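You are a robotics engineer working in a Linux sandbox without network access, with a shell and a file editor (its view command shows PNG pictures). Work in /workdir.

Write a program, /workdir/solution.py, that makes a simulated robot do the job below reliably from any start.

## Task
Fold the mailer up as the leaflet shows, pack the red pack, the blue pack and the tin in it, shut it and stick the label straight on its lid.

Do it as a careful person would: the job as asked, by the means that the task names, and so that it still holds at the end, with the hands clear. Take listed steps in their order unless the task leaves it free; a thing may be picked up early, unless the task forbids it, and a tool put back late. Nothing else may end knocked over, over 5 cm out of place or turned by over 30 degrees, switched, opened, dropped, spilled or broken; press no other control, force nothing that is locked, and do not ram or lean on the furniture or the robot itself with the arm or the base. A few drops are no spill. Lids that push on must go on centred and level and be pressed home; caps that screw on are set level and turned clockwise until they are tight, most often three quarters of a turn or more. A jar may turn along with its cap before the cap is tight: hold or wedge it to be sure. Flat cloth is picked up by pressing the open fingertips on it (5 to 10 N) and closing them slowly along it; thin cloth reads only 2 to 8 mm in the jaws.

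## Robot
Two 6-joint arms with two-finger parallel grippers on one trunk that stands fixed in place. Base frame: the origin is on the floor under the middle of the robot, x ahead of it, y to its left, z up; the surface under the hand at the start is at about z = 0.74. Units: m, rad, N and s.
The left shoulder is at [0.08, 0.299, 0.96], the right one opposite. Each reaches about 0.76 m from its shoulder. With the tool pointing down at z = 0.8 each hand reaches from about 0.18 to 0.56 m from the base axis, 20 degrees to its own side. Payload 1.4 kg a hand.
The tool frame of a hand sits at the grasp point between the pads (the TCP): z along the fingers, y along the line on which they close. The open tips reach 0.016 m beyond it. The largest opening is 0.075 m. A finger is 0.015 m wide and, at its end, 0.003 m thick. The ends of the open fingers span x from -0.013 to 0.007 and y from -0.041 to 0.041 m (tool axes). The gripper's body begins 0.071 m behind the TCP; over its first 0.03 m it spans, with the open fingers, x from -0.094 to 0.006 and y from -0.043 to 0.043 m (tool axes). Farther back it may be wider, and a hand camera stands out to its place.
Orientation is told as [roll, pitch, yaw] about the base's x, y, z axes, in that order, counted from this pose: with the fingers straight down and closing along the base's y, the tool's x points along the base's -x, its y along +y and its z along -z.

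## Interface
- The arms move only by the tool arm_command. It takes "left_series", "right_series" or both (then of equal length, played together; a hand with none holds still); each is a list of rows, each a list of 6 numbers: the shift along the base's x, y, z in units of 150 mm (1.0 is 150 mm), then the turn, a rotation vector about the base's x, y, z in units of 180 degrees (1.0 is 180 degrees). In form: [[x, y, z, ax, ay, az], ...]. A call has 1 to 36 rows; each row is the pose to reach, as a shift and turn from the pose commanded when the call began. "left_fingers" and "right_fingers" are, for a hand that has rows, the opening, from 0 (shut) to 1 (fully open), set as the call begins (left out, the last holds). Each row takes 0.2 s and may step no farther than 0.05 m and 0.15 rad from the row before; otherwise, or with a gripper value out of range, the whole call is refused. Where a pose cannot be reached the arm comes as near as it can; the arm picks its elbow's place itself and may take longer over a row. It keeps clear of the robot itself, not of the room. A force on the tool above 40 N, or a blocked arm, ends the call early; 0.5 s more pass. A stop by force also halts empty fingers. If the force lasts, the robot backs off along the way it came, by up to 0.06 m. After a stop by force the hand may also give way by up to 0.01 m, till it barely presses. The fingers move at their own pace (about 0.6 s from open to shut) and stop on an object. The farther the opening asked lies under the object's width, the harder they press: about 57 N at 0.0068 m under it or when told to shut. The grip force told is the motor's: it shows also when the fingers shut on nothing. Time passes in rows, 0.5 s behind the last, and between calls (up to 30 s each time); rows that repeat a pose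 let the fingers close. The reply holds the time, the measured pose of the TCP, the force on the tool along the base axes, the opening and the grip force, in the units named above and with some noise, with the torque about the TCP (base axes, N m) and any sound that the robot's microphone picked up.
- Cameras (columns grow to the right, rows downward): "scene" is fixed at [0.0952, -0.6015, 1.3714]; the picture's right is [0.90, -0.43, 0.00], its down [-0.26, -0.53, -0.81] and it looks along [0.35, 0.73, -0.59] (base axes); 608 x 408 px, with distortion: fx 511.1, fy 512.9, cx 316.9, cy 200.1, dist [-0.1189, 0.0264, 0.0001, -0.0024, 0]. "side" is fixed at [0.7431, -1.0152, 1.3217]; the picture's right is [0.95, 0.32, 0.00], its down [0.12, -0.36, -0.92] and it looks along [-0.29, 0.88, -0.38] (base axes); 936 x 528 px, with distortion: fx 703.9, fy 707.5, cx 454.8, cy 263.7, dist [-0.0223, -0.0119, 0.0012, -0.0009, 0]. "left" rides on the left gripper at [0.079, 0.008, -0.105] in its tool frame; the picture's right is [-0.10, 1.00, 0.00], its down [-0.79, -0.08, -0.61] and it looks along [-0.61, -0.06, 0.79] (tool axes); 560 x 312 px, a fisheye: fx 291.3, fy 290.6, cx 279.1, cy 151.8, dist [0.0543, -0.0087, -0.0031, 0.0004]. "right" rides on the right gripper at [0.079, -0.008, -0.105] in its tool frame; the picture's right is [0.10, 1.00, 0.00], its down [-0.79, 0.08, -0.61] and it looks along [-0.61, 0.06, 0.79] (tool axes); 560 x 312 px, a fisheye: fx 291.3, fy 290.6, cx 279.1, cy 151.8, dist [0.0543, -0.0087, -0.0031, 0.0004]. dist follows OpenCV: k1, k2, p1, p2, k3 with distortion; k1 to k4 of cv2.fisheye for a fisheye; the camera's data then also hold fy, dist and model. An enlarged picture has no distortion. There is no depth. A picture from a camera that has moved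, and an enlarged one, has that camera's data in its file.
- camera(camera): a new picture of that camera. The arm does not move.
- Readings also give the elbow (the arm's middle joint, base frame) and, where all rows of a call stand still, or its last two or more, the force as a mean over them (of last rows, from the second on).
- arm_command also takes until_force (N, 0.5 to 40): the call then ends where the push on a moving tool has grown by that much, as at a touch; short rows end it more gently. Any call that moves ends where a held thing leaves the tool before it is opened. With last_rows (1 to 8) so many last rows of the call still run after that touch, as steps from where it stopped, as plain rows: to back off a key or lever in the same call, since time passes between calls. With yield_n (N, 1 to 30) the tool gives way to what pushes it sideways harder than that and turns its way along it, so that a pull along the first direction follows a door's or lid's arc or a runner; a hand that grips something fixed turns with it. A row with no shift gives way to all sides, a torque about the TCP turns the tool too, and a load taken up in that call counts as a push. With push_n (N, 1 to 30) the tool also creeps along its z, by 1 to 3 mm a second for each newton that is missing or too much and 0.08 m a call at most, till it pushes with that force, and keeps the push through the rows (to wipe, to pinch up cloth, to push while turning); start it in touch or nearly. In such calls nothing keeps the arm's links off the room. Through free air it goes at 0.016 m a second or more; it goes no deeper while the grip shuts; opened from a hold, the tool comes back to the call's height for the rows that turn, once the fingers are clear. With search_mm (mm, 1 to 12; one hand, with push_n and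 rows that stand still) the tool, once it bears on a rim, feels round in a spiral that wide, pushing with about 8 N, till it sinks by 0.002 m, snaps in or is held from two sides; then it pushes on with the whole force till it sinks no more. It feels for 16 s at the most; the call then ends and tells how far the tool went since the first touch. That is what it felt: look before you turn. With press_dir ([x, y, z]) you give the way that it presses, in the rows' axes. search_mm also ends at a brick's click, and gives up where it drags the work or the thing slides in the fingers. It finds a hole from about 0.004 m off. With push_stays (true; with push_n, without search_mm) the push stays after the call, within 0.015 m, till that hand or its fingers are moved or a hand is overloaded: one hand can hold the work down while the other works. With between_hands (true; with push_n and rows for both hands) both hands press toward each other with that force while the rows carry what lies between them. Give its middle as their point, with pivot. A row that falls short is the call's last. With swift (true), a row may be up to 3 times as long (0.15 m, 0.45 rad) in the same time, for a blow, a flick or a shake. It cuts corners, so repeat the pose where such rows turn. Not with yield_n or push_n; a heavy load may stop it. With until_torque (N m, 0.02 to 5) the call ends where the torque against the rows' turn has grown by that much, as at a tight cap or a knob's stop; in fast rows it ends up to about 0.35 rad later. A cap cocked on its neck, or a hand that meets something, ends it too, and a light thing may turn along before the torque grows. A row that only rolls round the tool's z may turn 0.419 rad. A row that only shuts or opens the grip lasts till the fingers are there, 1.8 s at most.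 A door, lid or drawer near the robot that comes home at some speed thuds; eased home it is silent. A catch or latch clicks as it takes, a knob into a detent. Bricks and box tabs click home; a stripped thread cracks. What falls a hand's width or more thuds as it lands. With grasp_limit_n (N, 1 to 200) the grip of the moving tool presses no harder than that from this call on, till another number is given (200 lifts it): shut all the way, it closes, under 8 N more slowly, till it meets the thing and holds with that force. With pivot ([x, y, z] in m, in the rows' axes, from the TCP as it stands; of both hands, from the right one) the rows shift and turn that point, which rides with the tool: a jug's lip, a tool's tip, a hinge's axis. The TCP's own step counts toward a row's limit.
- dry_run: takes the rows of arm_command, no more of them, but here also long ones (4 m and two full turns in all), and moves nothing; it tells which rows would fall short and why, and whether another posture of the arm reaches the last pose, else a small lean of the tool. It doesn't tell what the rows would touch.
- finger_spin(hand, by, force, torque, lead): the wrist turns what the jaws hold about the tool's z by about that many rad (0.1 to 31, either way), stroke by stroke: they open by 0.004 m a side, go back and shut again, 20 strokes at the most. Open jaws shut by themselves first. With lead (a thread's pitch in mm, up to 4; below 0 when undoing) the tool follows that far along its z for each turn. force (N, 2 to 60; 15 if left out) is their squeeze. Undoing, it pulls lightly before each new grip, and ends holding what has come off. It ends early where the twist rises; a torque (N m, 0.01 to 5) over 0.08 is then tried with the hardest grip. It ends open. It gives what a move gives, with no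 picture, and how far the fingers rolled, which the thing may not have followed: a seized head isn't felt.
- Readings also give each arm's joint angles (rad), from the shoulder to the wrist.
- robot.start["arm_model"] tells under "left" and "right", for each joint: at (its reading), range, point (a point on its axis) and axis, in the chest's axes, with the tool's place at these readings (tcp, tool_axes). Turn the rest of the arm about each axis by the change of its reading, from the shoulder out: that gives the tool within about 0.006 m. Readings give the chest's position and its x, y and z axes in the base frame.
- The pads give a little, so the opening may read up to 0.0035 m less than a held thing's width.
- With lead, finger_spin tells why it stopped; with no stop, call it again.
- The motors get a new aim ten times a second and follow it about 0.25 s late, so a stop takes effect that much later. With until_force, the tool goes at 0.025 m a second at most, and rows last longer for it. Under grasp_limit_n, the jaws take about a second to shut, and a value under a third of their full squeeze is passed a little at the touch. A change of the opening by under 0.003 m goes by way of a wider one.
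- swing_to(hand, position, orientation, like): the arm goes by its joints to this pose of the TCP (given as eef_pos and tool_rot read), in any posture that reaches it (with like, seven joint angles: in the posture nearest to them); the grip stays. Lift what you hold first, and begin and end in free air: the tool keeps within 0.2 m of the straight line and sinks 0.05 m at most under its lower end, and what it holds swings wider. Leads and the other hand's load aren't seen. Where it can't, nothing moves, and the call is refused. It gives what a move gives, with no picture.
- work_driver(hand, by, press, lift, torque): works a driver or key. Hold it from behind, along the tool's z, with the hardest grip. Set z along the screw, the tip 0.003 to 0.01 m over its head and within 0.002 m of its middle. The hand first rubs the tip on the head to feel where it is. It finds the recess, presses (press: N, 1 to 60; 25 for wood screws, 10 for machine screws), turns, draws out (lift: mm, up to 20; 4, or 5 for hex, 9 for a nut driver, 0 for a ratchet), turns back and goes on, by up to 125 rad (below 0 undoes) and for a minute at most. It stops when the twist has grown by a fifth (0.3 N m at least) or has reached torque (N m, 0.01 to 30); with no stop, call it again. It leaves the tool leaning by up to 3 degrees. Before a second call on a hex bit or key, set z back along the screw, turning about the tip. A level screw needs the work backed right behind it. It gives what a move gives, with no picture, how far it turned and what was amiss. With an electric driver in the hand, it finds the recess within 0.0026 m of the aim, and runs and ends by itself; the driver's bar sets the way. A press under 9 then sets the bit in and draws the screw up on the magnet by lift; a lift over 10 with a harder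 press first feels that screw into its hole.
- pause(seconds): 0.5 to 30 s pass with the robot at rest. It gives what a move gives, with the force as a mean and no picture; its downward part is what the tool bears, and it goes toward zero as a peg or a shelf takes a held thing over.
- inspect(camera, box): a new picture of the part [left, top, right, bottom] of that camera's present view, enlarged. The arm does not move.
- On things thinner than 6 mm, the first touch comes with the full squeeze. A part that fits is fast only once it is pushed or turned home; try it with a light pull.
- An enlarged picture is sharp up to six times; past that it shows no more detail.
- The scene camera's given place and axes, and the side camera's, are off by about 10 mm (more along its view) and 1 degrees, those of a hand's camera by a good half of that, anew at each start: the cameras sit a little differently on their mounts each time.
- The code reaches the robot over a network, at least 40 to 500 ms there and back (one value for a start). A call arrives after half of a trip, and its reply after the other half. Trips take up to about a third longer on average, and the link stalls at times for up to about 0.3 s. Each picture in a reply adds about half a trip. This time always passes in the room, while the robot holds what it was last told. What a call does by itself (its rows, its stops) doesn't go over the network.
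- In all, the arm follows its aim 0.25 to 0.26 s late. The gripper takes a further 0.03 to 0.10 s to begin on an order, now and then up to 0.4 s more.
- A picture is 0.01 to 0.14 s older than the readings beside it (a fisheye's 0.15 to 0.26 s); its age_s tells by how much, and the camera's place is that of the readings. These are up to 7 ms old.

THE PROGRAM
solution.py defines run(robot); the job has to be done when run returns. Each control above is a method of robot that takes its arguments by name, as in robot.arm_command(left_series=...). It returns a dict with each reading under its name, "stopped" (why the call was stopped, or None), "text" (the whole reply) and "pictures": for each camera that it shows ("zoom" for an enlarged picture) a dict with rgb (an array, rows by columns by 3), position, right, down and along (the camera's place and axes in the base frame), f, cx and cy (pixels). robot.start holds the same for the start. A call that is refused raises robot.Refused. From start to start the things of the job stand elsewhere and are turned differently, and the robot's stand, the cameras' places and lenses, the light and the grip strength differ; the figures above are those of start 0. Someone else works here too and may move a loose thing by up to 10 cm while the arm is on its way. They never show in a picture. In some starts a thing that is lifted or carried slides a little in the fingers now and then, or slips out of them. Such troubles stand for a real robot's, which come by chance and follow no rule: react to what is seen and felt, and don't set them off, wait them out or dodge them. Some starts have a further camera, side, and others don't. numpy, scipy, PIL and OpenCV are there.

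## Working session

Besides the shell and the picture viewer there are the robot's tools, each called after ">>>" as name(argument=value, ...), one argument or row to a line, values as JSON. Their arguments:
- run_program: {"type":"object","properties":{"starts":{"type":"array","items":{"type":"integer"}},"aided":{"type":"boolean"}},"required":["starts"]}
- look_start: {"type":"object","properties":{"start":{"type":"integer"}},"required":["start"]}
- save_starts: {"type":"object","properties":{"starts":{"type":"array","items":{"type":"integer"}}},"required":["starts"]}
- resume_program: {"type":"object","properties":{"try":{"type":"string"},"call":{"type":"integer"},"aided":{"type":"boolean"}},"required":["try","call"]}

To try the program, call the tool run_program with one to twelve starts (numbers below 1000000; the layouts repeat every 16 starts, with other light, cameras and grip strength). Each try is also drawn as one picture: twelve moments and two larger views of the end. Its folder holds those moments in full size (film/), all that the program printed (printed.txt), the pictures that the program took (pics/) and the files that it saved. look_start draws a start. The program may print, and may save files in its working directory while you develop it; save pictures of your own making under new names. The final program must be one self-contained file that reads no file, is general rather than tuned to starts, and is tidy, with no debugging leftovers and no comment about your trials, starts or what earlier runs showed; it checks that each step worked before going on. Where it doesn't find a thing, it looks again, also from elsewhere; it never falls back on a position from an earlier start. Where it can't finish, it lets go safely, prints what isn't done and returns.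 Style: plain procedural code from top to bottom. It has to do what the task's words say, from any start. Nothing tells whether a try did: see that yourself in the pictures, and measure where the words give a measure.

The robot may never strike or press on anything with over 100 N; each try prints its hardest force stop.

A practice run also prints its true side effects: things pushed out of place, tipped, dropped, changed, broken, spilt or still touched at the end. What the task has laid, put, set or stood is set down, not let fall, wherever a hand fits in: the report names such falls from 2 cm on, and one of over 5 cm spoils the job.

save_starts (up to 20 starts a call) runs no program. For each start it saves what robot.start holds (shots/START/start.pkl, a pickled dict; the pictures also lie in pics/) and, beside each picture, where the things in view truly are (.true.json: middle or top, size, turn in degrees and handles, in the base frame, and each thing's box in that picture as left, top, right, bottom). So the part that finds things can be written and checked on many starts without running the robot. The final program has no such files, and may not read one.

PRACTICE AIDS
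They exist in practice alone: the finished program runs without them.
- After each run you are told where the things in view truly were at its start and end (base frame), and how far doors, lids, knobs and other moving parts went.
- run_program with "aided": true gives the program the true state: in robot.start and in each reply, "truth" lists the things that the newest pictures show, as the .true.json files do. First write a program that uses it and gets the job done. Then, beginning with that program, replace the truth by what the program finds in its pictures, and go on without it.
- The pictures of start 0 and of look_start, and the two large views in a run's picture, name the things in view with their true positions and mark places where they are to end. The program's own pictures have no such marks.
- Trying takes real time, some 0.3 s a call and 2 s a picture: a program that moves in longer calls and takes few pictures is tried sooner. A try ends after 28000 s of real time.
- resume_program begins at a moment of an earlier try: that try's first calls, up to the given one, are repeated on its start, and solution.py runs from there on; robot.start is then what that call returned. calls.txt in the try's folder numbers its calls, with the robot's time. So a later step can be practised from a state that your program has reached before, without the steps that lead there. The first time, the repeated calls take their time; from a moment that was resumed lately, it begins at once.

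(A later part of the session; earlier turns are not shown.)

```bash
cd /workdir && cut -c1-260 runs/090_start37/printed.txt | sed -n 2,90p
```

```text
MARK survey call 53 t=84.1 real=93
gauge [-3.23 -8.76 -0.98]
   seen label [ 1.7 -0.7  1. ]
edge 0.18000000000000002 foot 0.6800000000000006
   wall 0.43500000000000005 0.4454071
MARK find_wares call 58 t=90.5 real=99
   round right 35 [ 36.25  -4.65 -17.05] [35. -0.  0.]
   seen blue pack [-2.3  0.5  0.6]
   aside blue pack [0.6  0.35]
  set down 41.8 l at [109.1 448.6   8.3] aim [111. 449.   9.] F [ 0. -0.  2.] box d(3 9 1.0) z741 tilt 0 {}
  steer l at [ 14.9 172.7   4.4] aim [  0. 182.   3.] F [ 3. -3.  6.]r at [ -21.9 -194.1    3.4] aim [  -0. -182.    2.] F [-3. -4.  6.] box d(13 -10 -7.8) z742 tilt 0 {'back': 0}
  steer l at [ 10.  177.6   3.8] aim [  0. 182.   3.] F [ 2. -2.  6.]r at [ -10.7 -187.5    4.1] aim [  -0. -182.    2.] F [-3. -2.  8.] box d(14 -6 -6.3) z742 tilt 0 {'back': 0}
  steer l at [  7.1 180.8   4. ] aim [  0. 182.   3.] F [ 4. -2.  8.]r at [   7.  -174.8    4.2] aim [  -0. -182.    2.] F [-1. -2.  3.] box d(16 -3 -4.6) z742 tilt 0 {'back': 0}
OBS 83 round err [ 1.4  0.9 -0. ] 0.97 
  steer l at [ 14.7 175.2   4.3] aim [  0. 182.   3.] F [ 4. -2.  5.]r at [ -11.2 -189.1    3.3] aim [  -0. -182.    2.] F [-3. -3.  7.] box d(13 -1 -3.3) z742 tilt 0 {'back': 0}
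  steer l at [ 12.7 176.8   4.6] aim [  0. 182.   3.] F [ 5. -1.  9.]r at [ -10.2 -187.9    3.6] aim [  -0. -182.    2.] F [-3. -3.  5.] box d(13 0 -3.3) z742 tilt 0 {'back': 0}
  steer l at [  9.7 178.3   4. ] aim [  0. 182.   3.] F [ 5. -2.  9.]r at [  -6.9 -185.2    3.6] aim [  -0. -182.    2.] F [-2. -3.  5.] box d(12 2 -2.4) z742 tilt 0 {'back': 0}
OBS 97 round err [1.3 0.5 0.1] 0.97 
   plan back plan left 12 [36  0 -3] [ 33   5 -12] [39  7 -6] [ 37   5 -18]
  hold r at [-22.4 -75.4   4.4] aim [-20. -75.   4.] F [ 0. -6. 20.] box d(3 7 0.9) z741 tilt 0 {}
  engaged 1.0 l at [ 79.  143.7   1.9] aim [ 78. 146.   1.] F [2. 9. 1.] box d(4 7 0.3) z741 tilt 0 {}
  pried box d(5 6 -0.6) z741 tilt 0 {'back ear L': 16}
   pinch back first 2.0
  turned l at [ 44.3 106.9  43.7] aim [ 53. 111.  46.] F [ 1. -1. -2.] box d(-0 -3 4.0) z749 tilt 6 {'back': 52}
   pinch back second 2.0
  over r at [  23.2 -110.    37. ] aim [  31. -122.   22.] F [-1.  1.  7.] box d(-17 12 5.0) z751 tilt 8 {'back': 140}
  pressed l at [-25.4  46.9  49.2] aim [-25.  45.  46.] F [1. 2. 8.]r at [  26.2 -113.5   31.8] aim [  31. -122.   22.] F [-0.  1.  8.] box d(-14 11 3.0) z746 tilt 4 {'back': 145, 'lid': 11, 'back ear L': -20, 'back ear R': -14, 'outer R': 2}
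OBS 138 back carry err [ 1.4  0.5 -0.5] 0.98 backEL=0/nan back=85/85 backER=-1/-1
MARK raise_wall_back call 138 t=237.6 real=352
   plan front plan left 17 [ 37   4 -18] [37  2  6] [37  5  6] [37  5  6]
   [call 139] {'right hand out of reach, approached as far as the arm can': "row 11 (row 11: the arm would meet the robot's body; short by 0.006 m and 0.017 rad)"}
   [call 140] {'right hand out of reach, approached as far as the arm can': "row 1 (row 1: the arm would meet the robot's body; short by 0.007 m and 0.017 rad)"}
   [call 141] {'right hand out of reach, approached as far as the arm can': "row 1 (row 1: the arm would meet the robot's body; short by 0.017 m and 0.052 rad)"}
  hold r at [-105.3 -242.6  194.4] aim [-20. -75.   5.] F [ 1. -1.  2.] box d(0 8 1.5) z741 tilt 0 {}
  engaged 0.7 l at [-83.7 112.5   2.5] aim [-78. 146.   0.] F [-0. -0. -0.] box d(8 -17 6.5) z742 tilt 0 {}
  pried box d(8 -17 6.5) z742 tilt 0 {'back': 82, 'back ear L': -2, 'top L': 1, 'inner L': 1, 'front ear R': 1}
   [call 147] {'right hand out of reach, approached as far as the arm can': "row 1 (row 1: the arm would meet the robot's body; short by 0.013 m and 0.035 rad)"}
   pinch front first 0.0
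Trouble: the left hand missed the card
   at front first call 151 l at [-86.7 111.   17.5] aim [-85. 111.  19.] F [ 1.  1. -1.] r at [-105.9 -242.7  193.7] aim [-20. -76.   5.] F [0. 1. 0.]
    box d(8 -17 6.5) z742 tilt 0 {'back': 82, 'lid': 1, 'back ear L': -2, 'top L': 1, 'inner L': 1, 'front ear R': 1}
   [call 156] {'right hand out of reach, approached as far as the arm can': 'row 4 (row 4: joint 4 at its end (1 is at the shoulder); short by 0.015 m and 0.017 rad)'}
   [call 157] {'right hand out of reach, approached as far as the arm can': 'row 1 (row 1: joint 4 at its end (1 is at the shoulder); short by 0.023 m and 0.035 rad)'}
   [call 158] {'right hand out of reach, approached as far as the arm can': 'row 3 (row 3: joint 4 at its end (1 is at the shoulder); short by 0.02 m and 0.087 rad)'}
OBS 162 front first err [ 0.5 -0.2 -0.1] 0.97 backEL=-2/-2 back=84/82 backER=-1/nan frontEL=0/-0
   plan front plan left 18 [ 36   2 -13] [37  2  6] [37  5  6] [37  5  6]
   [call 163] {'right hand out of reach, approached as far as the arm can': 'row 1 (row 1: joint 4 at its end (1 is at the shoulder); short by 0.035 m and 0.017 rad)'}
   [call 164] {'right hand out of reach, approached as far as the arm can': 'row 4 (row 4: joint 4 at its end (1 is at the shoulder); short by 0.01 m and 0.035 rad)'}
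   [call 165] {'right hand out of reach, approached as far as the arm can': 'row 1 (row 1: joint 4 at its end (1 is at the shoulder); short by 0.013 m and 0.035 rad)'}
  hold r at [-157.9 -254.6  335.8] aim [-20. -75.   5.] F [ 1. -1.  0.] box d(2 9 1.1) z742 tilt 0 {}
  engaged 0.4 l at [-86.2 115.    3.8] aim [-78. 146.   0.] F [-1. -0.  2.] box d(8 -11 7.1) z742 tilt 0 {}
  pried box d(8 -11 7.1) z742 tilt 0 {'back': 81, 'lid': 1, 'back ear L': -2, 'top L': 1, 'inner L': 1}
   [call 171] {'right hand out of reach, approached as far as the arm can': 'row 1 (row 1: joint 4 at its end (1 is at the shoulder); short by 0.02 m and 0.07 rad)'}
   [call 172] {'stopped': 'stopped (right hand): the force on the tool passed its limit at 42 N (the readings are from after the stop); the commanded pose is now the measured one', 'stopped (right hand)': 'the force on the tool passed its limit at 42 N (the re
   pinch front first 0.0
Trouble: the left hand missed the card
   at front first call 178 l at [-86.3 106.9  16.7] aim [-85. 111.  19.] F [ 0.  1. -1.] r at [ -33.4 -109.4    6.2] aim [-21. -76.   5.] F [ 0. -0.  1.]
    box d(10 -9 7.1) z741 tilt 0 {'front': 1, 'front ear L': 1, 'top L': 1, 'inner L': 1, 'front ear R': 1, 'back': 81}
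   [call 185] {'right hand out of reach, approached as far as the arm can': 'row 10 (row 10: joint 4 at its end (1 is at the shoulder); short by 0.011 m and 0.07 rad)'}
OBS 189 front first err [ 1.2  1.2 -0.6] 0.97 backEL=-1/-2 back=80/80 backER=0/-1 frontEL=1/1
   plan front plan left 9 [37  0 -7] [37  0  6] [35  2 12] [35  2  6]
   [call 190] {'right hand out of reach, approached as far as the arm can': 'row 1 (row 1: joint 4 at its end (1 is at the shoulder); short by 0.026 m and 0.0 rad)'}
  hold r at [  29.1 -208.6  213. ] aim [-20. -75.   3.] F [3. 2. 0.] box d(3 7 1.5) z741 tilt 0 {}
  engaged 0.5 l at [-78.4 109.2   6.2] aim [-78. 146.   0.] F [-1.  0.  1.] box d(12 -15 6.5) z742 tilt 0 {}
  pried box d(12 -15 6.5) z742 tilt 0 {'back ear L': -2, 'top L': 1, 'inner L': 1, 'back': 80}
   pinch front first 0.0
Trouble: the left hand missed the card
   at front first call 204 l at [-85.5 108.4  18.8] aim [-85. 111.  19.] F [-1.  0.  2.] r at [  22.8 -225.1  205.4] aim [-21. -75.   2.] F [ 1.  2. -1.]
    box d(12 -15 6.5) z742 tilt 0 {'back': 80, 'back ear L': -2, 'top L': 1, 'inner L': 1}
   [call 209] {'right hand out of reach, approached as far as the arm can': 'row 2 (row 2: joint 4 at its end (1 is at the shoulder); short by 0.007 m and 0.035 rad)'}
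   [call 210] {'right hand out of reach, approached as far as the arm can': 'row 1 (row 1: joint 4 at its end (1 is at the shoulder); short by 0.018 m and 0.0 rad)'}
OBS 215 front first err [ 1.1  1.7 -0.2] 0.98 backEL=0/nan back=81/80 backER=-0/-1 frontEL=2/nan
   round right 37 [37.6  -2.31 -1.13] [41.   2.5  0. ]
  steer l at [ -6.  171.4   3.8] aim [  0. 182.   3.] F [-3. -4.  7.]r at [ -37.9 -212.5    2.6] aim [  -0. -182.    2.] F [-4. -4.  7.] box d(-11 -13 -0.9) z742 tilt 0 {'back': 79}
  steer l at [  1.6 186.9   3.5] aim [  0. 182.   3.] F [-2. -1.  4.]r at [ -18.4 -192.7    3.6] aim [  -0. -182.    2.] F [-2. -3.  8.] box d(-1 0 0.3) z741 tilt 0 {'back': 79}
  steer l at [  1.9 187.1   3.6] aim [  0. 182.   3.] F [-2. -2.  6.]r at [ -17.6 -191.9    3.2] aim [  -0. -182.    2.] F [-2. -4.  5.] box d(-1 1 0.3) z741 tilt 0 {'back': 79}
OBS 229 round err [ 1.3 -0.   0.2] 0.97 backEL=-1/nan back=79/79 backER=-0/-1 frontEL=-0/nan
   plan front plan left 18 [41  2 -1] [37  2  6] [37  5  6] [37  5  6]
  hold r at [-35.3 -88.4   3.9] aim [-20. -75.   3.] F [ 1. -6. 17.] box d(3 8 0.7) z741 tilt 0 {}
  engaged 0.6 l at [-80.3 146.3   1. ] aim [-78. 146.   0.] F [1. 9. 4.] box d(3 8 1.0) z741 tilt 0 {}
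  pried box d(-4 11 4.9) z741 tilt 0 {'front ear L': 1, 'front ear R': 1, 'back': 78}
   pinch front first 0.0
Trouble: the left hand missed the card
   at front first call 246 l at [-89.5 108.6  15.7] aim [-85. 111.  19.] F [-1.  1.  0.] r at [-34.5 -88.8   3.5] aim [-21. -75.   3.] F [ 0. -1. 17.]
    box d(-4 11 4.9) z741 tilt 0 {'front ear R': 1, 'back': 78}
MARK back_off call 253 t=428.6 real=657
Not done: raise the front wall, lock the right side, lock the left side, pack the wares, fold the left wing, fold the right wing, shut the lid, stick the label on, press the label down
  tight: round r/feeder=7 back first l/tin=7 front pry r/pedestal=-0 front first r/room=0
                                                                                                                                                                                                                                                                    
```

```bash
cd /workdir && cat src/f_fold.py
```

```text
# ---------------------------------------------------------------- the front and back walls

def letter(side):
    return side[0].upper()


def ear_prys(side, wall):
    ear, u = f'{wall} ear {letter(side)}', 78 if wall == 'back' else -78
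    return [pry_path(at(side, u, 143.8, -1.5, yaw, back, 7), ear, way(side, 0, -1, 0), 8, [{ear: a} for a in (4, 20, 38)])
            for yaw, back in ((0, -10), (0, -22), (0, 3), (180, 10), (180, 22), (180, -3))]


def lift_ear(hand, wall, work):
    """Pin the floor, and bend an ear up far enough for a finger to get under it."""
    step(wall + ' pry')  #DEV
    ear, path = f'{wall} ear {letter(hand)}', roomiest(hand, ear_prys(hand, wall))
    spots = [at(hand, u, v, 1.5)[:3, 3] for u, v in ((-20, -75), (20, -75), (-20, -30))]
    hold(other(hand), spots, path[::3] + work, way(hand, 0, 4, 0))
    if not lifted(hand, wall):
        S['angles'][ear] = 0
        pry(hand, path)
        S['angles'][ear] = 16
        tell('  pried')  #DEV
    brace(other(hand), 0, 0)


def ear_grip(side, wall, wall_angle, ear_angle=45, slant=77, camera=1):
    ear, end = f'{wall} ear {letter(side)}', 1 if wall == 'back' else -1
    return gripping(side, ear, {wall: wall_angle, ear: ear_angle}, (end * 85, 119), 90 - end * (90 - slant), camera)


def wall_grip(side, wall, angle, bend=0):
    ear, end = f'{wall} ear {letter(side)}', 1 if wall == 'back' else -1
    angles = {wall: angle, ear: bend + np.interp(angle, [110, 150, 168], [0, -14, -26])}
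    return raised(gripping(side, ear, angles, (end * 89, 123), 90 - end * 27, end), np.interp(angle, [100, 130], [0.012, 0]))


def beside_ear(hand, T):
    return shift(way(hand, 0, 0.037, 0.001)) @ T


def scoop(hand, T):
    """Slip the lower finger under a slightly raised ear, and pinch it."""
    go(hand, beside_ear(hand, T), 0.028)
    settle([hand])
    move({hand: [T]}, speed=0.04)
    pinch(hand)


def release(hand, opening=0.03, distance=0.035):
    fingers({hand: opening})
    move({hand: [drawn_back(aimed(hand), distance)]})


def carry(hand, poses, goal, force=0, **options):
    """Go through poses in the mailer's frame, while the hand's grip slides the mailer to a spot."""
    route = lying(*slide_route(spot_of(S['box']), goal, len(poses)).T)
    move({hand: [(T, -force * UP) for T in route @ inv(S['box']) @ poses]}, **options)
    S['box'] = route[-1]


def lifted(side, wall):
    return max(S['angles'].get(wall, 0), S['angles'].get(f'{wall} ear {letter(side)}', 0)) > 14


def first_work(hand, wall):
    grip = ear_grip(hand, wall, 0)
    return {hand: [grip, beside_ear(hand, grip)] + ([] if lifted(hand, wall) else ear_prys(hand, wall)[0][::3])}


def drag_path(hand, route):
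    """A finger's way on the blank along a route, as far out on the hand's own side as there is room."""
    frames, s = panel_frames(np.eye(4), S['angles']), side_of(hand)
    spots = [app(frames[name], np.array([u, side_of(side) * v, 1.5]) / 1000) for side in HANDS
             for name, u, v in (('floor', -20, 50), ('front', -80, 60), ('back', 85, 70), ('lid', 170, 70), ('lid', 215, 40),
                                ('outer ' + letter(side), 0, 125), ('inner ' + letter(side), 0, 182))]
    tracks = [(route @ [*spot, 1])[:, :3] for spot in spots if spot[2] < 0.004]
    tracks.sort(key=lambda track: (track[:, 0].min() < S['edge'] + 0.02) - (s * (track - route[:, :3, 3])[:, 1]).min())
    poses = roomiest(hand, ([touching(pose(R, p), -UP) for p in track] for track in tracks[:5] for R in stances(hand)[::-1]))
    return list(zip(poses, 2.5 * unit(np.gradient(np.array(poses)[:, :3, 3], axis=0)) - 6 * UP))


def drag(goal):
    """Slide the blank to a spot under a finger of each hand."""
    here, paths = spot_of(S['box']), {}
    route = lying(*np.r_[[here], slide_route(here, goal, 6)].T)
    for hand in HANDS:
        paths[hand] = drag_path(hand, route)
        go(hand, raised(paths[hand][0][0], 0.01), 0)
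    move({hand: [(path[0][0], -6 * UP)] for hand, path in paths.items()}, speed=0.03)
    move({hand: path[:-1] for hand, path in paths.items()}, speed=0.06)
    S['box'] = route[-1]
    steer({hand: path[-1:] for hand, path in paths.items()}, 3)
    move({hand: [(where(hand), -3 * UP), raised(where(hand), 0.03)] for hand in HANDS})


def bring_round(wall):
    """Slide and turn the blank until it lies where there is room for all the work on a wall."""
    step('round')  #DEV
    here, best = spot_of(S['box']), (-np.inf, None, None, None)
    spots = spot_grid(here)
    for hand in HANDS:
        rooms, sweeps = zip(*(stage_room((angles, {}, {h: ride.get(h, [])[::2] + work.get(h, []) for h in {*ride, *work}}), spots, origin)
                              for (angles, ride, work), origin in zip(wall_stages(hand, wall), (here, spots, spots))))
        merit = sum(map(worth, rooms)) / 3 + worth(rooms[0]) - bother(spots, here, sum(sweeps, []))
        merit[0] += 0.008
        index = merit.argmax()
        best = max(best, (merit[index], hand, spots[index], [(m[index], r) for m, r in sum(sweeps, [])]), key=lambda entry: entry[0])
    _, hand, goal, sweeps = best
    print('   round', hand, round(best[0] * 1000), here * [100, 100, 1], goal * [100, 100, 1])  #DEV
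    least = 0.002
    for _ in range(8):
        here = spot_of(S['box'])
        if np.linalg.norm((goal - here) / [0.03, 0.03, 8]) < 1:
            if has_room(first_work(hand, wall), least) or (goal == here).all():
                return
            least -= 0.004
        make_way(sweeps)
        step('round')  #DEV
        drag(slide_route(here, goal, 1 + int(abs(goal[2] - here[2]) / 76))[0])
        observe()


def wall_stages(hand, wall):
    second, angles = other(hand), [{**S['angles'], wall: a} for a in (0, 35, 120, 88)]
    rides = [[raised(ear_grip(hand, wall, a), z) for a, z in ((25, 0), (45, 0), (62, 0.012))],
             [wall_grip(second, wall, a) for a in (82, 101, 120)], [wall_grip(second, wall, a) for a in (112, 102, 92)]]
    taking, pressing = wall_grip(second, wall, 62), {hand: [back_press(hand)]} if wall == 'back' else {}
    after = first_work('left', 'front') if wall == 'back' else {'left': [front_grip('left')]}
    return [(angles[0], {}, first_work(hand, wall)),
            (angles[1], {hand: rides[0]}, {hand: [drawn_back(rides[0][-1], 0.035)], second: [taking, drawn_back(taking, 0.035)]}),
            (angles[2], {second: rides[1]}, {second: [wall_grip(second, wall, a) for a in (135, 152)], **pressing}),
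            (angles[3], {second: rides[2]}, {**after, second: [drawn_back(rides[2][-1], 0.035), *after.get(second, [])]})]


def back_press(hand):
    return at(hand, -25, 45, 46, -25, 0, 28)


def take(hand, T, opening=0.045, distance=0.035):
    go(hand, drawn_back(T, distance), opening)
    move({hand: [T]}, speed=0.06)
    pinch(hand)


def start_wall(hand, wall, place):
    """Turn a wall two thirds of the way up by one of its ears, and keep hold of it."""
    ear, angle = f'{wall} ear {letter(hand)}', S['angles'].get(wall, 0)
    grip = ear_grip(hand, wall, 0) if angle < 14 else ear_grip(hand, wall, angle, min(S['angles'].get(ear, 0) + 13, 45))
    lift_ear(hand, wall, [grip])
    step(wall + ' first')  #DEV
    scoop(hand, grip)
    let_go(other(hand), 0.05)
    stand_by(other(hand))
    S['angles'][wall] = 30
    carry(hand, wall_stages(hand, wall)[1][1][hand], place, 1.5)
    S['angles'].update({wall: 62, ear: 45})
    tell('  turned ' + tip(hand), [wall])  #DEV


def raise_wall(wall):
    """A wall is too short a lever for its stiff crease, so it is turned by its ears, first one and then the other.

    It is then pressed nearly flat on the floor, from where it springs back to upright."""
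    begun = int(S['angles'].get(wall, 0) > 48)
    if S['angles'].get(wall, 0) > 72:
        return
    if not begun and (wall == 'back' or not has_room(first_work('left', wall), 0.002)):
        bring_round(wall)
    step(wall + ' plan')  #DEV
    hand, places = best_plan({h: wall_stages(h, wall)[begun:] for h in HANDS})
    second = other(hand)
    if not begun:
        start_wall(hand, wall, places[1])
    step(wall + ' second')  #DEV
    take(second, wall_grip(second, wall, S['angles'][wall], S['angles'].setdefault(f'{wall} ear {letter(second)}', 0)))
    if not begun:
        release(hand)
    stand_by(hand, lying(*places[-2]))
    step(wall + ' over')  #DEV
    carry(second, wall_stages(hand, wall)[2][1][second], places[-2], 2)
    finish_wall(hand, wall, places[-1])
    observe()
    if S['angles'][wall] < 72:
        raise Trouble(f'the {wall} wall sprang back')


def finish_wall(hand, wall, place):
    second = other(hand)
    move({second: [(wall_grip(second, wall, a), -3 * UP) for a in (135, 152)]}, wait=20 * (wall == 'front'))
    tell('  over ' + tip(second), [wall])  #DEV
    S['angles'].update({wall: 140, f'{wall} ear {letter(hand)}': 0})
    if wall == 'back':
        go(hand, raised(back_press(hand), 0.05), 0)
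        move({hand: [raised(back_press(hand), 0.015), (back_press(hand), -5 * UP)]}, speed=0.06, wait=25)
        look('scene');tell('  pressed ' + tip(hand) + tip(second))  #DEV
        let_go(hand, 0.05)
        stand_by(hand, lying(*place))
    move({second: [wall_grip(second, wall, a) for a in (135, 120)]})
    S['angles'][wall] = 84
    step(wall + ' carry')  #DEV
    carry(second, wall_stages(hand, wall)[3][1][second], place)
    release(second)
    stand_by(second)
```

```bash
cd /workdir && cat src/a_core.py
```

```text
"""Fold a roll-end mailer, pack it, shut it and label it."""
import re
from itertools import groupby, product

import cv2
import numpy as np
from scipy.optimize import least_squares
from scipy.spatial.transform import Rotation

HANDS = ('left', 'right')
SIZES = {'tin': (0.05, 0.05, 0.021), 'red pack': (0.082, 0.043, 0.023), 'blue pack': (0.082, 0.043, 0.023)}
WARES = tuple(SIZES)
TABLE = 0.74
FEEDER = 0.815                               # the height of the label on its feeder
CARD = np.float32([165, 131, 93])            # all pictures are balanced so that the card has this colour
HALF = 0.0015                                # half the card's thickness
DOWN = np.diag([-1.0, 1.0, -1.0])            # the tool's axes with the fingers straight down
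UP = np.array([0.0, 0.0, 1.0])
JOINTS = [0, 1, 3, 4, 5, 6]                  # the readings that belong to real joints
TIP = np.array([0.0005, 0.0, 0.016])         # the middle of the fingers' ends, in the tool frame
DEAD_BAND = np.radians([0.28, 0.7, 0.55, 0.45, 0.4, 0.35])
STIFFNESS = np.array([52, 75, 70, 21, 11, 10])   # of the joints, in N m per rad
S = {}                                       # all that is known of the robot and the scene


class Trouble(Exception):
    """A step that did not work."""


# ---------------------------------------------------------------- geometry

def turn(axis, degrees):
    return Rotation.from_rotvec(np.radians(degrees) * np.asarray(axis, float)).as_matrix()


def rx(degrees):
    return turn([1, 0, 0], degrees)


def ry(degrees):
    return turn([0, 1, 0], degrees)


def rz(degrees):
    return turn([0, 0, 1], degrees)


def pose(R, p):
    T = np.eye(4)
    T[:3, :3], T[:3, 3] = R, p
    return T


def shift(p):
    return pose(np.eye(3), p)


def inv(T):
    return pose(T[:3, :3].T, -T[:3, :3].T @ T[:3, 3])


def app(T, points):
    return np.asarray(points, float) @ T[:3, :3].T + T[:3, 3]


def unit(v):
    return np.asarray(v, float) / (np.linalg.norm(v, axis=-1, keepdims=True) + 1e-12)


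def nudge(x, about):
    """A small shift x[:3] and turn x[3:] about a point."""
    R = Rotation.from_rotvec(x[3:]).as_matrix()
    return pose(R, about - R @ about + x[:3])


def between(A, B):
    """The shift and the rotation vector that lead from pose(s) A to pose(s) B."""
    R = B[..., :3, :3] @ np.swapaxes(A[..., :3, :3], -1, -2)
    turns = Rotation.from_matrix(R.reshape(-1, 3, 3)).as_rotvec().reshape(R.shape[:-1])
    return np.concatenate([B[..., :3, 3] - A[..., :3, 3], turns], -1)


def blend(A, B, t):
    return nudge(t * between(A, B), A[:3, 3]) @ A


def heading(T):
    return np.degrees(np.arctan2(T[1, 0], T[0, 0]))


def wrap(degrees, period=360):
    return (degrees + period / 2) % period - period / 2


# ---------------------------------------------------------------- arms

def make_arm(start, hand):
    """The arm's model; its errors are zero until it is calibrated."""
    m, chest = start['arm_model'][hand], np.array(start['chest position'])
    axis = unit(np.array(m['axis'])[JOINTS])
    arm = dict(at=np.array(m['at'])[JOINTS], range=np.array(m['range'])[JOINTS], axis=axis,
               point=np.array(m['point'])[JOINTS] + chest, skew=np.array([np.cross(np.eye(3), a) for a in axis]),
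               tcp=pose(Rotation.from_matrix(np.array(m['tool_axes']).T).as_matrix(), m['tcp'] + chest),
               base=np.eye(4), offset=np.zeros(6), sag=np.zeros(6), tip=shift(TIP), lead=np.zeros(6),
               push=np.zeros(3), opening=0.075, load=np.zeros((0, 4)), adrift=False)
    arm['sent'] = read_pose(start, hand)
    arm['mount'] = arm['told mount'] = inv(arm['sent'] @ arm['tip']) @ camera_pose(start['pictures'][hand])
    arm['aim'] = arm['at'].copy()
    return arm


def read_pose(reply, hand):
    return pose(Rotation.from_euler('xyz', reply[hand + '_tool_rot']).as_matrix() @ DOWN, reply[hand + '_eef_pos'])


def chain(arm, q):
    """For joint angles (..., 6): the TCP pose, and each joint's axis and a point on it."""
    q = np.asarray(q)
    T = np.broadcast_to(np.eye(4), q.shape[:-1] + (4, 4))
    axes, points = [], []
    for i in range(6):
        a, K, p = (q[..., i] - arm['at'][i])[..., None, None], arm['skew'][i], arm['point'][i]
        axes.append(T[..., :3, :3] @ arm['axis'][i])
        points.append(T[..., :3, :3] @ p + T[..., :3, 3])
        step = np.zeros(T.shape)
        step[..., :3, :3] = np.eye(3) + np.sin(a) * K + (1 - np.cos(a)) * (K @ K)
        step[..., :3, 3], step[..., 3, 3] = p - step[..., :3, :3] @ p, 1
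        T = T @ step
    return T @ arm['tcp'], np.stack(axes, -2), np.stack(points, -2)


def gravity_load(arm, q):
    """Roughly the torque that the arm's own weight puts on each joint."""
    T, axes, p = chain(arm, q)
    wrist, grip = (T @ [-0.044, 0, -0.165, 1])[..., :3], (T @ [-0.04, 0, -0.095, 1])[..., :3]
    middles = np.stack([p[..., 0, :], (p[..., 1, :] + p[..., 2, :]) / 2, (p[..., 2, :] + p[..., 3, :]) / 2,
                        p[..., 4, :], wrist, grip], -2)
    beyond = np.triu(np.ones((6, 6))) * [0, 1.4, 1.0, 0.45, 0.4, 0.7]
    lever = beyond @ middles - beyond.sum(1)[:, None] * p
    return (np.cross(lever, [0, 0, -9.81]) * axes).sum(-1)


def tip_pose(arm, q):
    """Where the fingertips truly are at these joint readings."""
    return arm['base'] @ chain(arm, q + arm['offset'] + arm['sag'] * gravity_load(arm, q))[0] @ arm['tip']


def solve_chain(arm, goal, q, rounds=40):
    """Joint angles for TCP pose(s), and how far they fall short."""
    shape, goal = goal.shape[:-2], goal.reshape(-1, 4, 4)
    q, short = np.broadcast_to(q, shape + (6,)).reshape(-1, 6).copy(), np.ones(len(goal))
    weight = np.array([1, 1, 1, 0.2, 0.2, 0.2])
    low, high = arm['range'][:, 0] - 0.3, arm['range'][:, 1] + 0.3
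    low[2] = 0.35
    for _ in range(rounds):
        busy = short > 5e-5
        if not busy.any():
            break
        T, axes, points = chain(arm, q[busy])
        miss = between(T, goal[busy]) * weight
        Jt = np.concatenate([np.cross(axes, T[:, None, :3, 3] - points), axes], -1) * weight
        step = np.linalg.solve(Jt @ np.swapaxes(Jt, 1, 2) + 1e-4 * np.eye(6), Jt @ miss[..., None])[..., 0]
        q[busy] = np.clip(q[busy] + step * np.minimum(1, 0.4 / (np.abs(step).max(1, keepdims=True) + 1e-9)), low, high)
        short[busy] = np.linalg.norm(miss, axis=1)
    return q.reshape(shape + (6,)), short.reshape(shape)


def solve(hand, goal, q=None):
    """Joint readings that put the fingertips at the pose(s), and the room left to the joints' ends (rad)."""
    arm = S[hand]
    q, miss = solve_chain(arm, inv(arm['base']) @ np.asarray(goal) @ inv(arm['tip']),
                          np.array([0.5, 0.5, 1.7, 0.6, 1.57, 0.0]) if q is None else q)
    q = q - arm['offset'] - arm['sag'] * gravity_load(arm, q)
    room = np.minimum(np.minimum(q - arm['range'][:, 0], arm['range'][:, 1] - q).min(-1), q[..., 2] - 0.45)
    return q, np.where(miss < 1e-3, room, -0.5 - 10 * miss)


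def joints(hand):
    """The present joint readings, sharpened by the finer reading of the tool's pose."""
    reply = S['reply']
    return solve_chain(S[hand], read_pose(reply, hand), np.array(reply[hand + '_joint angles'])[JOINTS], 3)[0]


def where(hand):
    arm, q = S[hand], joints(hand)
    felt = np.array(S['reply'][hand + '_ft_force']) * arm['push'].any()
    return tip_pose(arm, q + 0.4 * arm['sag'] * joint_load(arm, q, felt))


def aimed(hand):
    return tip_pose(S[hand], S[hand]['aim'])


def send(commands, **options):
    play({h: list(chain(S[h], np.array(q))[0]) for h, q in commands.items()}, **options)


def anchor(hand, T):
    """Command a TCP pose outright; rows count from the last command, which is unknown after a call that ends early."""
    S['reply'] = S['robot'].swing_to(hand=hand, position=T[:3, 3].tolist(), like=S['reply'][hand + '_joint angles'],
                                     orientation=Rotation.from_matrix(T[:3, :3] @ DOWN).as_euler('xyz').tolist())
    S[hand].update(sent=T, adrift=False)


def give_up(hands, reason):
    for h in hands:
        S[h].update(sent=read_pose(S['reply'], h), adrift=True, aim=joints(h), lead=np.zeros(6), push=np.zeros(3))
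    raise Trouble(reason)


def play_rows(rows, options):
    """One call. A hand whose last rows are just out of reach stays at the last one that is not."""
    call, series = dict(options), {h: [S[h]['sent'], *rows[h]] for h in rows}
    for h in rows:
        call[h + '_series'] = (between(S[h]['sent'], rows[h]) / ([0.15] * 3 + [np.pi] * 3)).tolist()
        call[h + '_fingers'] = float(np.clip(S[h]['opening'] / 0.075, 0, 1))
    reply = S['reply'] = S['robot'].arm_command(**call)
    S['sounds'] += reply.get('heard') or ''
    for h, poses in series.items():
        S[h]['sent'] = poses[-1]
    for h, poses in series.items():
        notes = ' '.join(reply[key].split('(')[0] for key in reply if key.startswith(h + ' hand out of reach'))
        reached = poses[max(set(range(len(poses))) - set(map(int, re.findall(r'\d+', notes))))]
        if np.linalg.norm(between(reached, poses[-1]) / ([0.03] * 3 + [0.25] * 3)) > 1:
            give_up([h], f'the {h} hand fell short of {poses[-1][:3, 3].round(3)}')
        if reached is not poses[-1] and not reply['stopped']:
            try:
                anchor(h, reached)
            except S['robot'].Refused:
                S[h]['adrift'] = True
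    return reply['stopped']


def play(poses, **options):
    """Play TCP poses, in rows that are short enough. A stop by force is Trouble; what slips is left to the caller."""
    series = {h: [S[h]['sent'], *poses[h]] for h in poses}
    rows, count = {h: [] for h in series}, 0
    for i in range(len(next(iter(poses.values())))):
        steps = np.array([between(T[i], T[i + 1]) for T in series.values()])
        parts = 1 + int((np.linalg.norm(steps.reshape(-1, 2, 3), axis=2) / [0.049, 0.148]).max())
        count += parts
        for h, T in series.items():
            rows[h] += [blend(T[i], T[i + 1], (k + 1) / parts) for k in range(parts)]
    for first in range(0, count, 36):
        part = {h: np.array(rows[h][first:first + 36]) for h in rows}
        stopped = play_rows(part, options)
        if stopped and 'left the tool' not in stopped:
            give_up(HANDS, stopped)
        if stopped:
            rest = {h: rows.get(h, [S[h]['sent']] * count) for h in HANDS}
            for h in HANDS:
                S[h].update(sent=read_pose(S['reply'], h), adrift=True)
            first += np.max([np.linalg.norm(between(S[h]['sent'], part[h])[:, :3], axis=1) for h in rows], 0).argmin()
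            return play({h: rest[h][first:] for h in HANDS}, **options)


def joint_load(arm, q, force):
    """The joint torques of a force at the fingertips."""
    T, axes, points = chain(arm, q)
    return np.cross(axes, app(T, TIP) - points) @ force


def follow(tracks, pushes=None, wait=0, **options):
    """Run along joint tracks. Each command leads by the joint's dead band and by what it gives under the push."""
    commands = {}
    for h, track in tracks.items():
        arm, commands[h] = S[h], []
        for i in list(range(len(track))) + [-1] * wait:
            arm['lead'] = np.clip(arm['lead'] + 4 * (track[i] - arm['aim']), -DEAD_BAND, DEAD_BAND)
            arm['aim'], arm['push'] = track[i], pushes[h][i] if pushes else arm['push']
            q = arm['aim'] + arm['lead'] + joint_load(arm, arm['aim'], arm['push']) / STIFFNESS
            commands[h].append(np.clip(q, arm['range'][:, 0] + 0.003, arm['range'][:, 1] - 0.003))
    send(commands, **options)


def with_force(step):
    return step if isinstance(step, tuple) else (step, np.zeros(3))


def move(paths, speed=0.1, spin=0.6, **options):
    """Take the fingertips of one or both hands straight through lists of poses, or of (pose, force to push with)."""
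    last = {h: (aimed(h), S[h]['push']) for h in paths}
    rows, pushes = {h: [] for h in paths}, {h: [] for h in paths}
    for i in range(max(map(len, paths.values()))):
        goal = {h: with_force(path[min(i, len(path) - 1)]) for h, path in paths.items()}
        steps = np.array([np.r_[between(last[h][0], goal[h][0]), goal[h][1] - last[h][1]] for h in paths])
        count = 1 + int(5 * (np.linalg.norm(steps.reshape(-1, 3, 3), axis=2) / [speed, spin, 20]).max())
        for h in paths:
            rows[h] += [blend(last[h][0], goal[h][0], (k + 1) / count) for k in range(count)]
            pushes[h] += list(np.linspace(last[h][1], goal[h][1], count + 1)[1:])
        last = goal
    tracks = {}
    for h in paths:
        tracks[h], room = solve(h, rows[h], S[h]['aim'])
        if room.min() < -0.1:
            raise Trouble(f'the {h} hand cannot reach {rows[h][room.argmin()][:3, 3].round(3)}')
    follow(tracks, pushes, **options)


def settle(hands, within=0.0012, rounds=3):
    """In free air, correct the commands until the fingertips are where they are aimed."""
    for _ in range(rounds):
        commands = {}
        for h in hands:
            arm = S[h]
            if np.linalg.norm(between(where(h), aimed(h))[:3]) > within:
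                miss = arm['aim'] - joints(h)
                pull = np.clip((arm['lead'] + miss) * np.sign(miss), 0.7 * DEAD_BAND, 3 * DEAD_BAND) * np.sign(miss)
                arm['lead'] = np.where(np.abs(miss) > 0.0015, pull, arm['lead'])
                commands[h] = [np.clip(arm['aim'] + arm['lead'], arm['range'][:, 0] + 0.003, arm['range'][:, 1] - 0.003)]
        if not commands:
            break
        send(commands)


def fingers(openings, **options):
    for h, opening in openings.items():
        S[h]['opening'] = opening
    follow({h: [S[h]['aim']] for h in openings}, wait=2, **options)


# ---------------------------------------------------------------- cameras

def keep_still():
    S['reply'] = S['robot'].pause(seconds=0.5)


def camera_pose(picture):
    R = Rotation.from_matrix(np.array([picture['right'], picture['down'], picture['along']], float).T)
    return pose(R.as_matrix(), picture['position'])


def look(camera):
    """A new picture, with the camera's calibrated pose under 'pose'."""
    picture = S['robot'].camera(camera=camera)['pictures'][camera]
    picture['camera'] = camera
    picture['joints'] = {h: joints(h) for h in HANDS}
    picture['widths'] = {h: S['reply'][h + '_width'] for h in HANDS}
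    if camera in HANDS:
        picture['pose'] = where(camera) @ S[camera]['mount']
    else:
        picture['pose'] = S['fixed'].setdefault(camera, camera_pose(picture))
    return picture


def project(picture, points, C=None):
    X = app(inv(picture['pose'] if C is None else C), points)
    if picture.get('model') == 'fisheye':
        r = np.hypot(X[..., 0], X[..., 1]) + 1e-12
        t = np.arctan2(r, X[..., 2])
        scale = t * np.polyval(list(picture['dist'])[::-1] + [1], np.minimum(t * t, 2.5)) / r
        x, y = X[..., 0] * scale, X[..., 1] * scale
    else:
        k1, k2, p1, p2, k3 = picture.get('dist', np.zeros(5))
        x, y = X[..., 0] / np.maximum(X[..., 2], 1e-3), X[..., 1] / np.maximum(X[..., 2], 1e-3)
        r2 = np.minimum(x * x + y * y, 1.0)
        scale = 1 + r2 * (k1 + r2 * (k2 + r2 * k3))
        x, y = x * scale + 2 * p1 * x * y + p2 * (r2 + 2 * x * x), y * scale + p1 * (r2 + 2 * y * y) + 2 * p2 * x * y
    return np.stack([picture['f'] * x + picture['cx'], picture.get('fy', picture['f']) * y + picture['cy']], -1)


def in_view(picture, pixels, margin=3):
    return ((pixels > margin) & (pixels < np.array(picture['rgb'].shape[1::-1]) - 1 - margin)).all(-1)


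def sample(image, pixels):
    pixels = pixels.astype(np.float32)
    return cv2.remap(image, pixels[..., 0], pixels[..., 1], cv2.INTER_LINEAR, borderMode=cv2.BORDER_REPLICATE)


def smooth(picture):
    if 'smooth' not in picture:
        picture['smooth'] = cv2.GaussianBlur(picture['rgb'].astype(np.float32), (0, 0), 0.7)
    return picture['smooth']


def level_grid(low, high, cell, z):
    """Points of a level plane, with x along the rows and y along the columns."""
    x, y = np.meshgrid(np.arange(low[0], high[0], cell), np.arange(low[1], high[1], cell), indexing='ij')
    return np.stack([x, y, np.full(x.shape, z)], -1)


def unhidden(picture):
    """Where the robot does not stand in its own picture."""
    if 'unhidden' not in picture:
        mask = np.ones(picture['rgb'].shape[:2], np.uint8)
        for hand in HANDS:
            middles, radii = arm_balls(hand, picture['joints'][hand], picture['widths'][hand])
            local = app(inv(picture['pose']), middles)
            distances = np.linalg.norm(local, axis=1)
            ahead = (distances > radii + 0.03) & (local[:, 2] > 0.25 * distances)
            for pixel, size in zip(project(picture, middles[ahead]), ((1.1 * radii + 0.004) / distances)[ahead]):
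                cv2.circle(mask, np.int32(pixel).tolist(), int(size * picture['f']) + 3, 0, -1)
        if picture['camera'] in HANDS:
            mask[int(project(picture, [0.005, 0, -0.056], S[picture['camera']]['mount'])[1]):] = 0
        picture['unhidden'] = np.float32(cv2.morphologyEx(mask, cv2.MORPH_OPEN, np.ones((11, 11))))
    return picture['unhidden']


def plan_view(picture, grid):
    """The picture's balanced colours at a grid of points, and which of them it sees."""
    pixels, eye = project(picture, grid), picture['pose'][:3, 3]
    rim = PEDESTAL[0][:3, 3] + PEDESTAL[1] + 0.004 - eye
    past_pedestal = (rim[0] < 0) | ((grid - eye) @ [-rim[2], 0, rim[0]] > 0)
    return (sample(smooth(picture), pixels) * S['gains'].get(picture['camera'], 1),
            in_view(picture, pixels) & (sample(unhidden(picture), pixels) > 0.5) & past_pedestal)


def mosaic(pictures, grid, measure):
    """A measure of colour at a grid of points, as a mean over the pictures in which near views count most."""
    total, weights = 0, 1e-9
    for picture in pictures:
        rgb, seen = plan_view(picture, grid)
        weight = seen / ((grid - picture['pose'][:3, 3]) ** 2).sum(-1) ** 2
        total, weights = total + weight * measure(rgb), weights + weight
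    return np.float32(total / weights)
```

```bash
cd /workdir && cat src/e_tools.py; sed -n 136,146p runs/090_start37/calls.txt | cut -c1-400
```

```text
# ---------------------------------------------------------------- getting about

def at(hand, u, v, w, yaw=0, back=0, out=0):
    """A fingertip pose in the mailer's frame (mm, degrees), mirrored for the right hand.

    With all angles zero the fingers point down and close along v, with the camera toward -u.
    After the yaw the wrist leans toward the lid by 'back' and to the hand's own side by 'out'."""
    s = side_of(hand)
    return S['box'] @ pose(rx(-s * out) @ ry(back) @ rz(s * yaw) @ DOWN, np.array([u, s * v, w]) / 1000)


def way(hand, u, v, w):
    """A vector of the mailer's frame, mirrored for the right hand, in base axes."""
    return S['box'][:3, :3] @ [u, side_of(hand) * v, w]


def raised(T, height):
    return shift([0, 0, height]) @ T


def tipped(T, degrees):
    """The pose with the wrist leaning toward the camera's side."""
    return T @ pose(ry(-degrees), [0, 0, 0])


def touching(T, *directions):
    """Draw the pose back until the shut fingers' corners, not their middle, reach its place."""
    for d in directions:
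        T = shift(-np.abs(d @ T[:3, :2]) @ [0.0055, 0.0025] * np.asarray(d)) @ T
    return T


def carried(panel, angles, pinned):
    """The motion of whatever clings to a panel, from the flat blank to these angles, while another is pinned."""
    frames = panel_frames(S['box'], angles)
    return S['box'] @ inv(frames[pinned]) @ frames[panel] @ inv(S['box'])


def least_clearance(hand, q):
    return np.min(list(clearances(hand, q, S[hand]['opening'], S['angles']).values()), 0)


def joint_track(postures, step):
    lengths = np.r_[0, np.cumsum(np.abs(np.diff(postures, axis=0) * [1.5, 1.5, 1.2, 1, 1, 0.7]).max(1) + 1e-9)]
    marks = lengths[-1] * (1 - np.cos(np.linspace(0.6, np.pi - 0.3, 3 + int(lengths[-1] / step)))) / 2
    marks = (marks - marks[0]) / (marks[-1] - marks[0]) * lengths[-1]
    return np.array([np.interp(marks, lengths, column) for column in np.transpose(postures)]).T


def routes(hand, ends):
    """Ways between two postures: the direct one, ever wider ones, and last those that come close by the robot."""
    yield ends
    rng, poses, mirror = np.random.default_rng(0), tip_pose(S[hand], ends), np.array([1, side_of(hand), 1])
    detours = [[shift(spread * offset * mirror) @ poses for offset in (UP, *rng.uniform([-1, -0.3, 0.2], [0.4, 1, 1.2], (5, 3)))]
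               for spread in (0.04, 0.08, 0.12, 0.17)]
    detours.append([[pose(T[:3, :3], spot * mirror) for T in poses] for spot in product((0.4, 0.31), (0.32, 0.22), (0.85, 0.92))])
    for pairs in detours:
        stops, room = solve(hand, pairs, ends)
        for pair, fine in zip(stops, room > 0):
            yield from ([ends[0], *pair[use], ends[1]] for use in ([0], [1], [0, 1]) if fine[use].all())


def free_route(hand, ends):
    """The best way between two postures, and how far it falls short of the room that is wanted."""
    arm, rng = S[hand], np.random.default_rng(S['attempt'])
    end_gaps, end_places = least_clearance(hand, ends) - 0.002, tip_pose(arm, ends)[:, :3, 3]

    def rated(route):
        track = joint_track(route, 0.07)
        away = np.linalg.norm(tip_pose(arm, track)[:, None, :3, 3] - end_places, axis=2)
        lack = np.maximum(np.minimum(0.02, (end_gaps + 0.12 * away).min(1)) - least_clearance(hand, track), 0)
        return np.linalg.norm(lack, 4), lack.max(), route
    best = (np.inf, np.inf, ends)
    for route in routes(hand, ends):
        best = min(best, rated(route), key=lambda entry: entry[0])
        if not best[0]:
            break
    for _ in range(250):
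        if best[1] < 0.003:
            break
        stops = np.array(best[2][1:-1] if len(best[2]) > 2 else [ends.mean(0)])
        stops = np.clip(stops + rng.normal(0, 0.08, stops.shape), arm['range'][:, 0] + 0.03, arm['range'][:, 1] - 0.03)
        best = min(best, rated([ends[0], *stops, ends[1]]), key=lambda entry: entry[0])
    return best[2], best[1]


def go(hand, T, opening=None):
    """Take a hand through free air to a pose."""
    arm = S[hand]
    if arm['adrift']:
        anchor(hand, arm['sent'])
    arm['opening'] = arm['opening'] if opening is None else opening
    goal, room = solve(hand, T)
    if room < -0.08:
        raise Trouble(f'the {hand} hand cannot reach {T[:3, 3].round(3)}')
    route, lack = free_route(hand, np.array([arm['aim'], goal]))
    print('   go', hand, len(route), round(-lack * 1000)) if lack > 0.003 else None  #DEV
    if lack > 0.018:
        raise Trouble(f'the {hand} hand has no free way to {T[:3, 3].round(3)}')
    track = joint_track(route, 0.16)[1:]
    if pedestal_gap(hand, track, S['reply'][hand + '_width']).min() < 0:
        fingers({hand: arm['opening']})
    follow({hand: track})


def postures_on(hand, path):
    """The joint readings on a path, those that are commanded to give its forces, and the room to the joints' ends."""
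    poses, forces = zip(*map(with_force, path))
    q, room = solve(hand, poses)
    return q, q + np.array([joint_load(S[hand], *pair) for pair in zip(q, forces)]) / STIFFNESS, room


def spare_room(hand, path, opening=0):
    """The least room that an arm has on a path; from the mailer it has to be clear only in the first pose."""
    q, told, room = postures_on(hand, path)
    gaps = clearances(hand, np.array([q, told]), opening, S['angles'])
    return min(0.1 * room.min(), gaps['things'][0].min() - 0.003, gaps['body'][0, 0] + 0.002,
               gaps['pedestal'].min(), gaps['partner'].min())


def roomiest(hand, options, path_of=list, opening=0):
    """The first option whose path has room to spare, or else the one with most."""
    best = (-np.inf, None)
    for option in options:
        best = max(best, (round(spare_room(hand, path_of(option), opening), 3), option), key=lambda entry: entry[0])
        if best[0] >= 0.008:
            break
    print('   roomiest', STEP[0], hand, round(best[0] * 1000)) if best[0] < 0.002 else None  #DEV
    return best[1]


def stances(hand):
    s = side_of(hand)
    return [rx(-s * out) @ ry(back) @ rz(s * yaw) @ DOWN for out in (25, 34, 10) for back in (-12, -22, 3) for yaw in (-45, 0, 22, -90)]


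def hold(hand, spots, work, brace=0, force=18):
    """Pin the mailer to the table at one of the spots, in a stance that leaves the other hand room for its work."""
    S[other(hand)]['plan'] = np.concatenate(postures_on(other(hand), work)[:2])
    T = roomiest(hand, ([(touching(pose(R, spot), -UP), -force * UP)] for spot in spots for R in stances(hand)))[0][0]
    S[other(hand)]['plan'] = []
    go(hand, raised(T, 0.008), 0)
    move({hand: [raised(T, -0.001), (T, brace - 0.75 * force * UP)]}, speed=0.03)
    missing = np.clip(force - S['reply'][hand + '_ft_force'][2], -0.3 * force, 0.5 * force)
    move({hand: [(T, S[hand]['push'] - 0.8 * missing * UP)]})
    tell('  hold ' + tip(hand), [])  #DEV


def let_go(hand, height=0.012):
    T = aimed(hand)
    move({hand: [T, raised(T, height)]})


def against(hand, panel, angles, spot, lean, force=0, depth=0, face=-1):
    """Fingers on a panel's outer face (or its inner one) at a spot of the flat blank, and their force on it.

    The spot touches them 'depth' mm behind their ends."""
    frame, T = panel_frames(S['box'], {**S['angles'], **angles})[panel], at(hand, 0, 0, 0, *lean)
    T[:3, 3] = app(frame, [spot[0] / 1000, side_of(hand) * spot[1] / 1000, face * HALF])
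    T = touching(T, -face * frame[:3, 2]) @ shift([0, 0, depth / 1000])
    lowest = 2 * T[2, 3] - touching(T, -UP)[2, 3]
    return raised(T, max(0, TABLE - lowest)), -face * force * frame[:3, 2]


def lag(hand):
    """How far the fingertips are from where they are aimed."""
    return where(hand)[:3, 3] - aimed(hand)[:3, 3]


def steer(paths, tries=1):
    """Go through paths step by step, adding whatever force it takes to keep the fingertips on them."""
    extra = {h: np.zeros(3) for h in paths}
    for steps in zip(*paths.values()):
        for _ in range(tries):
            move({h: [(T, force + extra[h])] for h, (T, force) in zip(paths, steps)}, speed=0.06)
            extra = {h: np.clip(extra[h] - lag(h) * [120, 120, 240], -3, 3) for h in paths}
            tell('  steer ' + ''.join(map(tip, paths)), ['back', 'lid', 'tuck'])  #DEV
            if all(np.linalg.norm(lag(h)) < 0.006 for h in paths):
                break


def pry_path(T, panel, inward, push, bends):
    """A finger's way from a stance at a flat panel's edge, as it lifts the panel through a list of bends."""
    T = touching(T, inward, -UP)
    motions = [carried(panel, bend, 'floor') for bend in bends]
    return [(T, push * inward - UP)] + [(M @ T, M[:3, :3] @ (push * inward + 0.5 * UP)) for M in motions]


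def pry(hand, path):
    """Lift a panel that lies flat by the friction of a finger's side on its edge."""
    push = path[0][1] + UP
    inward = unit(push)
    on_top = shift(0.012 * inward + 2 * HALF * UP) @ path[0][0]
    go(hand, raised(on_top, 0.007), 0)
    move({hand: [raised(on_top, -0.002)]}, speed=0.02)
    error = np.clip(where(hand)[2, 3] - on_top[2, 3], -0.002, 0.003)
    path = [(raised(T, error), force) for T, force in path]
    T = path[0][0]
    outside = shift(-0.007 * inward + 0.0005 * UP) @ T
    move({hand: [raised(on_top, 0.006), raised(outside, 0.008), outside]}, speed=0.04)
    move({hand: [(T, 2.5 * inward), (T, 3 * inward - 5 * UP), (T, push - 5 * UP), path[0]]}, speed=0.02)
    tell('  engaged %.1f ' % (error * 1000) + tip(hand), [])  #DEV
    for i, step in enumerate(path[1:]):
        if lag(hand) @ unit(S[hand]['push']) > 0.018:
            break
        move({hand: [step]}, speed=0.07 if i else 0.02, spin=0.35)
    move({hand: [shift(-0.016 * unit(S[hand]['push'])) @ aimed(hand)]})


def gripping(hand, panel, angles, spot, direction, camera=1):
    """Jaws astride a panel with their ends at a spot of the flat blank and the wrist in a direction from there."""
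    wrist = way(hand, *rz(direction)[:, 0])
    beside = camera * way(hand, *rz(direction)[:, 1])
    flat = pose(np.c_[beside, np.cross(beside, wrist), -wrist], at(hand, *spot, 0)[:3, 3])
    return carried(panel, {**S['angles'], **angles}, 'floor') @ flat


def pinch(hand):
    """Shut the jaws on card."""
    fingers({hand: 0})
    print('   pinch', STEP[0], S['reply'][hand + '_width'] * 1000)  #DEV
    if S['reply'][hand + '_width'] < 0.001:
        raise Trouble(f'the {hand} hand missed the card')


def drawn_back(T, distance):
    return T @ shift([0, 0, -distance])


def brace(hand, u, v):
    """Change the sideways force of a hand that pins the mailer."""
    move({hand: [(aimed(hand), way(hand, u, v, S[hand]['push'][2]))]})
136 237.7 s camera
137 237.9 s camera
138 238.1 s camera
139 246.4 s arm_command
140 247.2 s arm_command
141 248.0 s arm_command
142 250.3 s arm_command
143 251.5 s arm_command
144 253.4 s arm_command
145 255.6 s arm_command
146 256.8 s arm_command
```

```bash
cd /workdir && grep -h "out of reach" runs/*/printed.txt | sed 's/.*as the arm can.: //' | sed 's/short by.*//' | sed 's/[0-9]\+/N/g' | sort | uniq -c | sort -rn | head -20; grep -l "out of reach" runs/*/printed.txt | tr '\n' ' '; grep -n "call %\|\[call" dev/*.py | head
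```

```text
    116 "row N (row N: the arm would meet the robot's body; 
     14 'row N (row N: joint N at its end (N is at the shoulder); 
      7 'row N (row N: the arm would meet the other arm; 
      4 "row N (row N: the arm can't take that pose from this posture; 
      2 Trouble: right hand out of reach, approached as far as the arm can
      2 TROUBLE the arm stopped (right hand out of reach, approached as far as the arm can: row N (row N: the arm would meet the robot's body; 
      2 TROUBLE the arm stopped (left hand out of reach, approached as far as the arm can: row N (row N: the arm would meet the robot's body; 
      2 TROUBLE the arm stopped (left hand out of reach, approached as far as the arm can: row N (row N: the arm would meet the other arm; 
      1 the arm stopped (left hand out of reach, approached as far as the arm can: row N (row N: the arm would meet the robot's body; 
      1 Trouble: left hand out of reach, approached as far as the arm can
      1 TROUBLE ['side hold'] the arm stopped (right hand out of reach, approached as far as the arm can: row N (row N: the arm would meet the robot's body; 
      1 <run_path>.Trouble: the arm stopped (right hand out of reach, approached as far as the arm can: row N (row N: the arm would meet the robot's body; 
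      1 <run_path>.Trouble: the arm stopped (right hand out of reach, approached as far as the arm can: row N (row N: the arm would meet the other arm; 
      1 <run_path>.Trouble: the arm stopped (left hand out of reach, approached as far as the arm can: row N (row N: the arm would meet the robot's body; 
runs/007_start10/printed.txt runs/008_start12/printed.txt runs/011_start12/printed.txt runs/013_start12/printed.txt runs/025_start12/printed.txt runs/027_start12/printed.txt runs/029_start12/printed.txt runs/040_start12/printed.txt runs/043_start12/printed.txt runs/044_start12/printed.txt runs/048_start12/printed.txt runs/070_start3/printed.txt runs/070_start8/printed.txt runs/071_start3/printed.txt runs/072_start0/printed.txt runs/075_start24/printed.txt runs/076_start20/printed.txt runs/085_start17/printed.txt runs/088_start19/printed.txt runs/088_start25/printed.txt runs/088_start27/printed.txt runs/089_start21/printed.txt runs/090_start37/printed.txt runs/090_start38/printed.txt runs/090_start49/printed.txt dev/load.py:41:            if ex and k!='inspect': print('   [call %d]'%s.n,ex)
```

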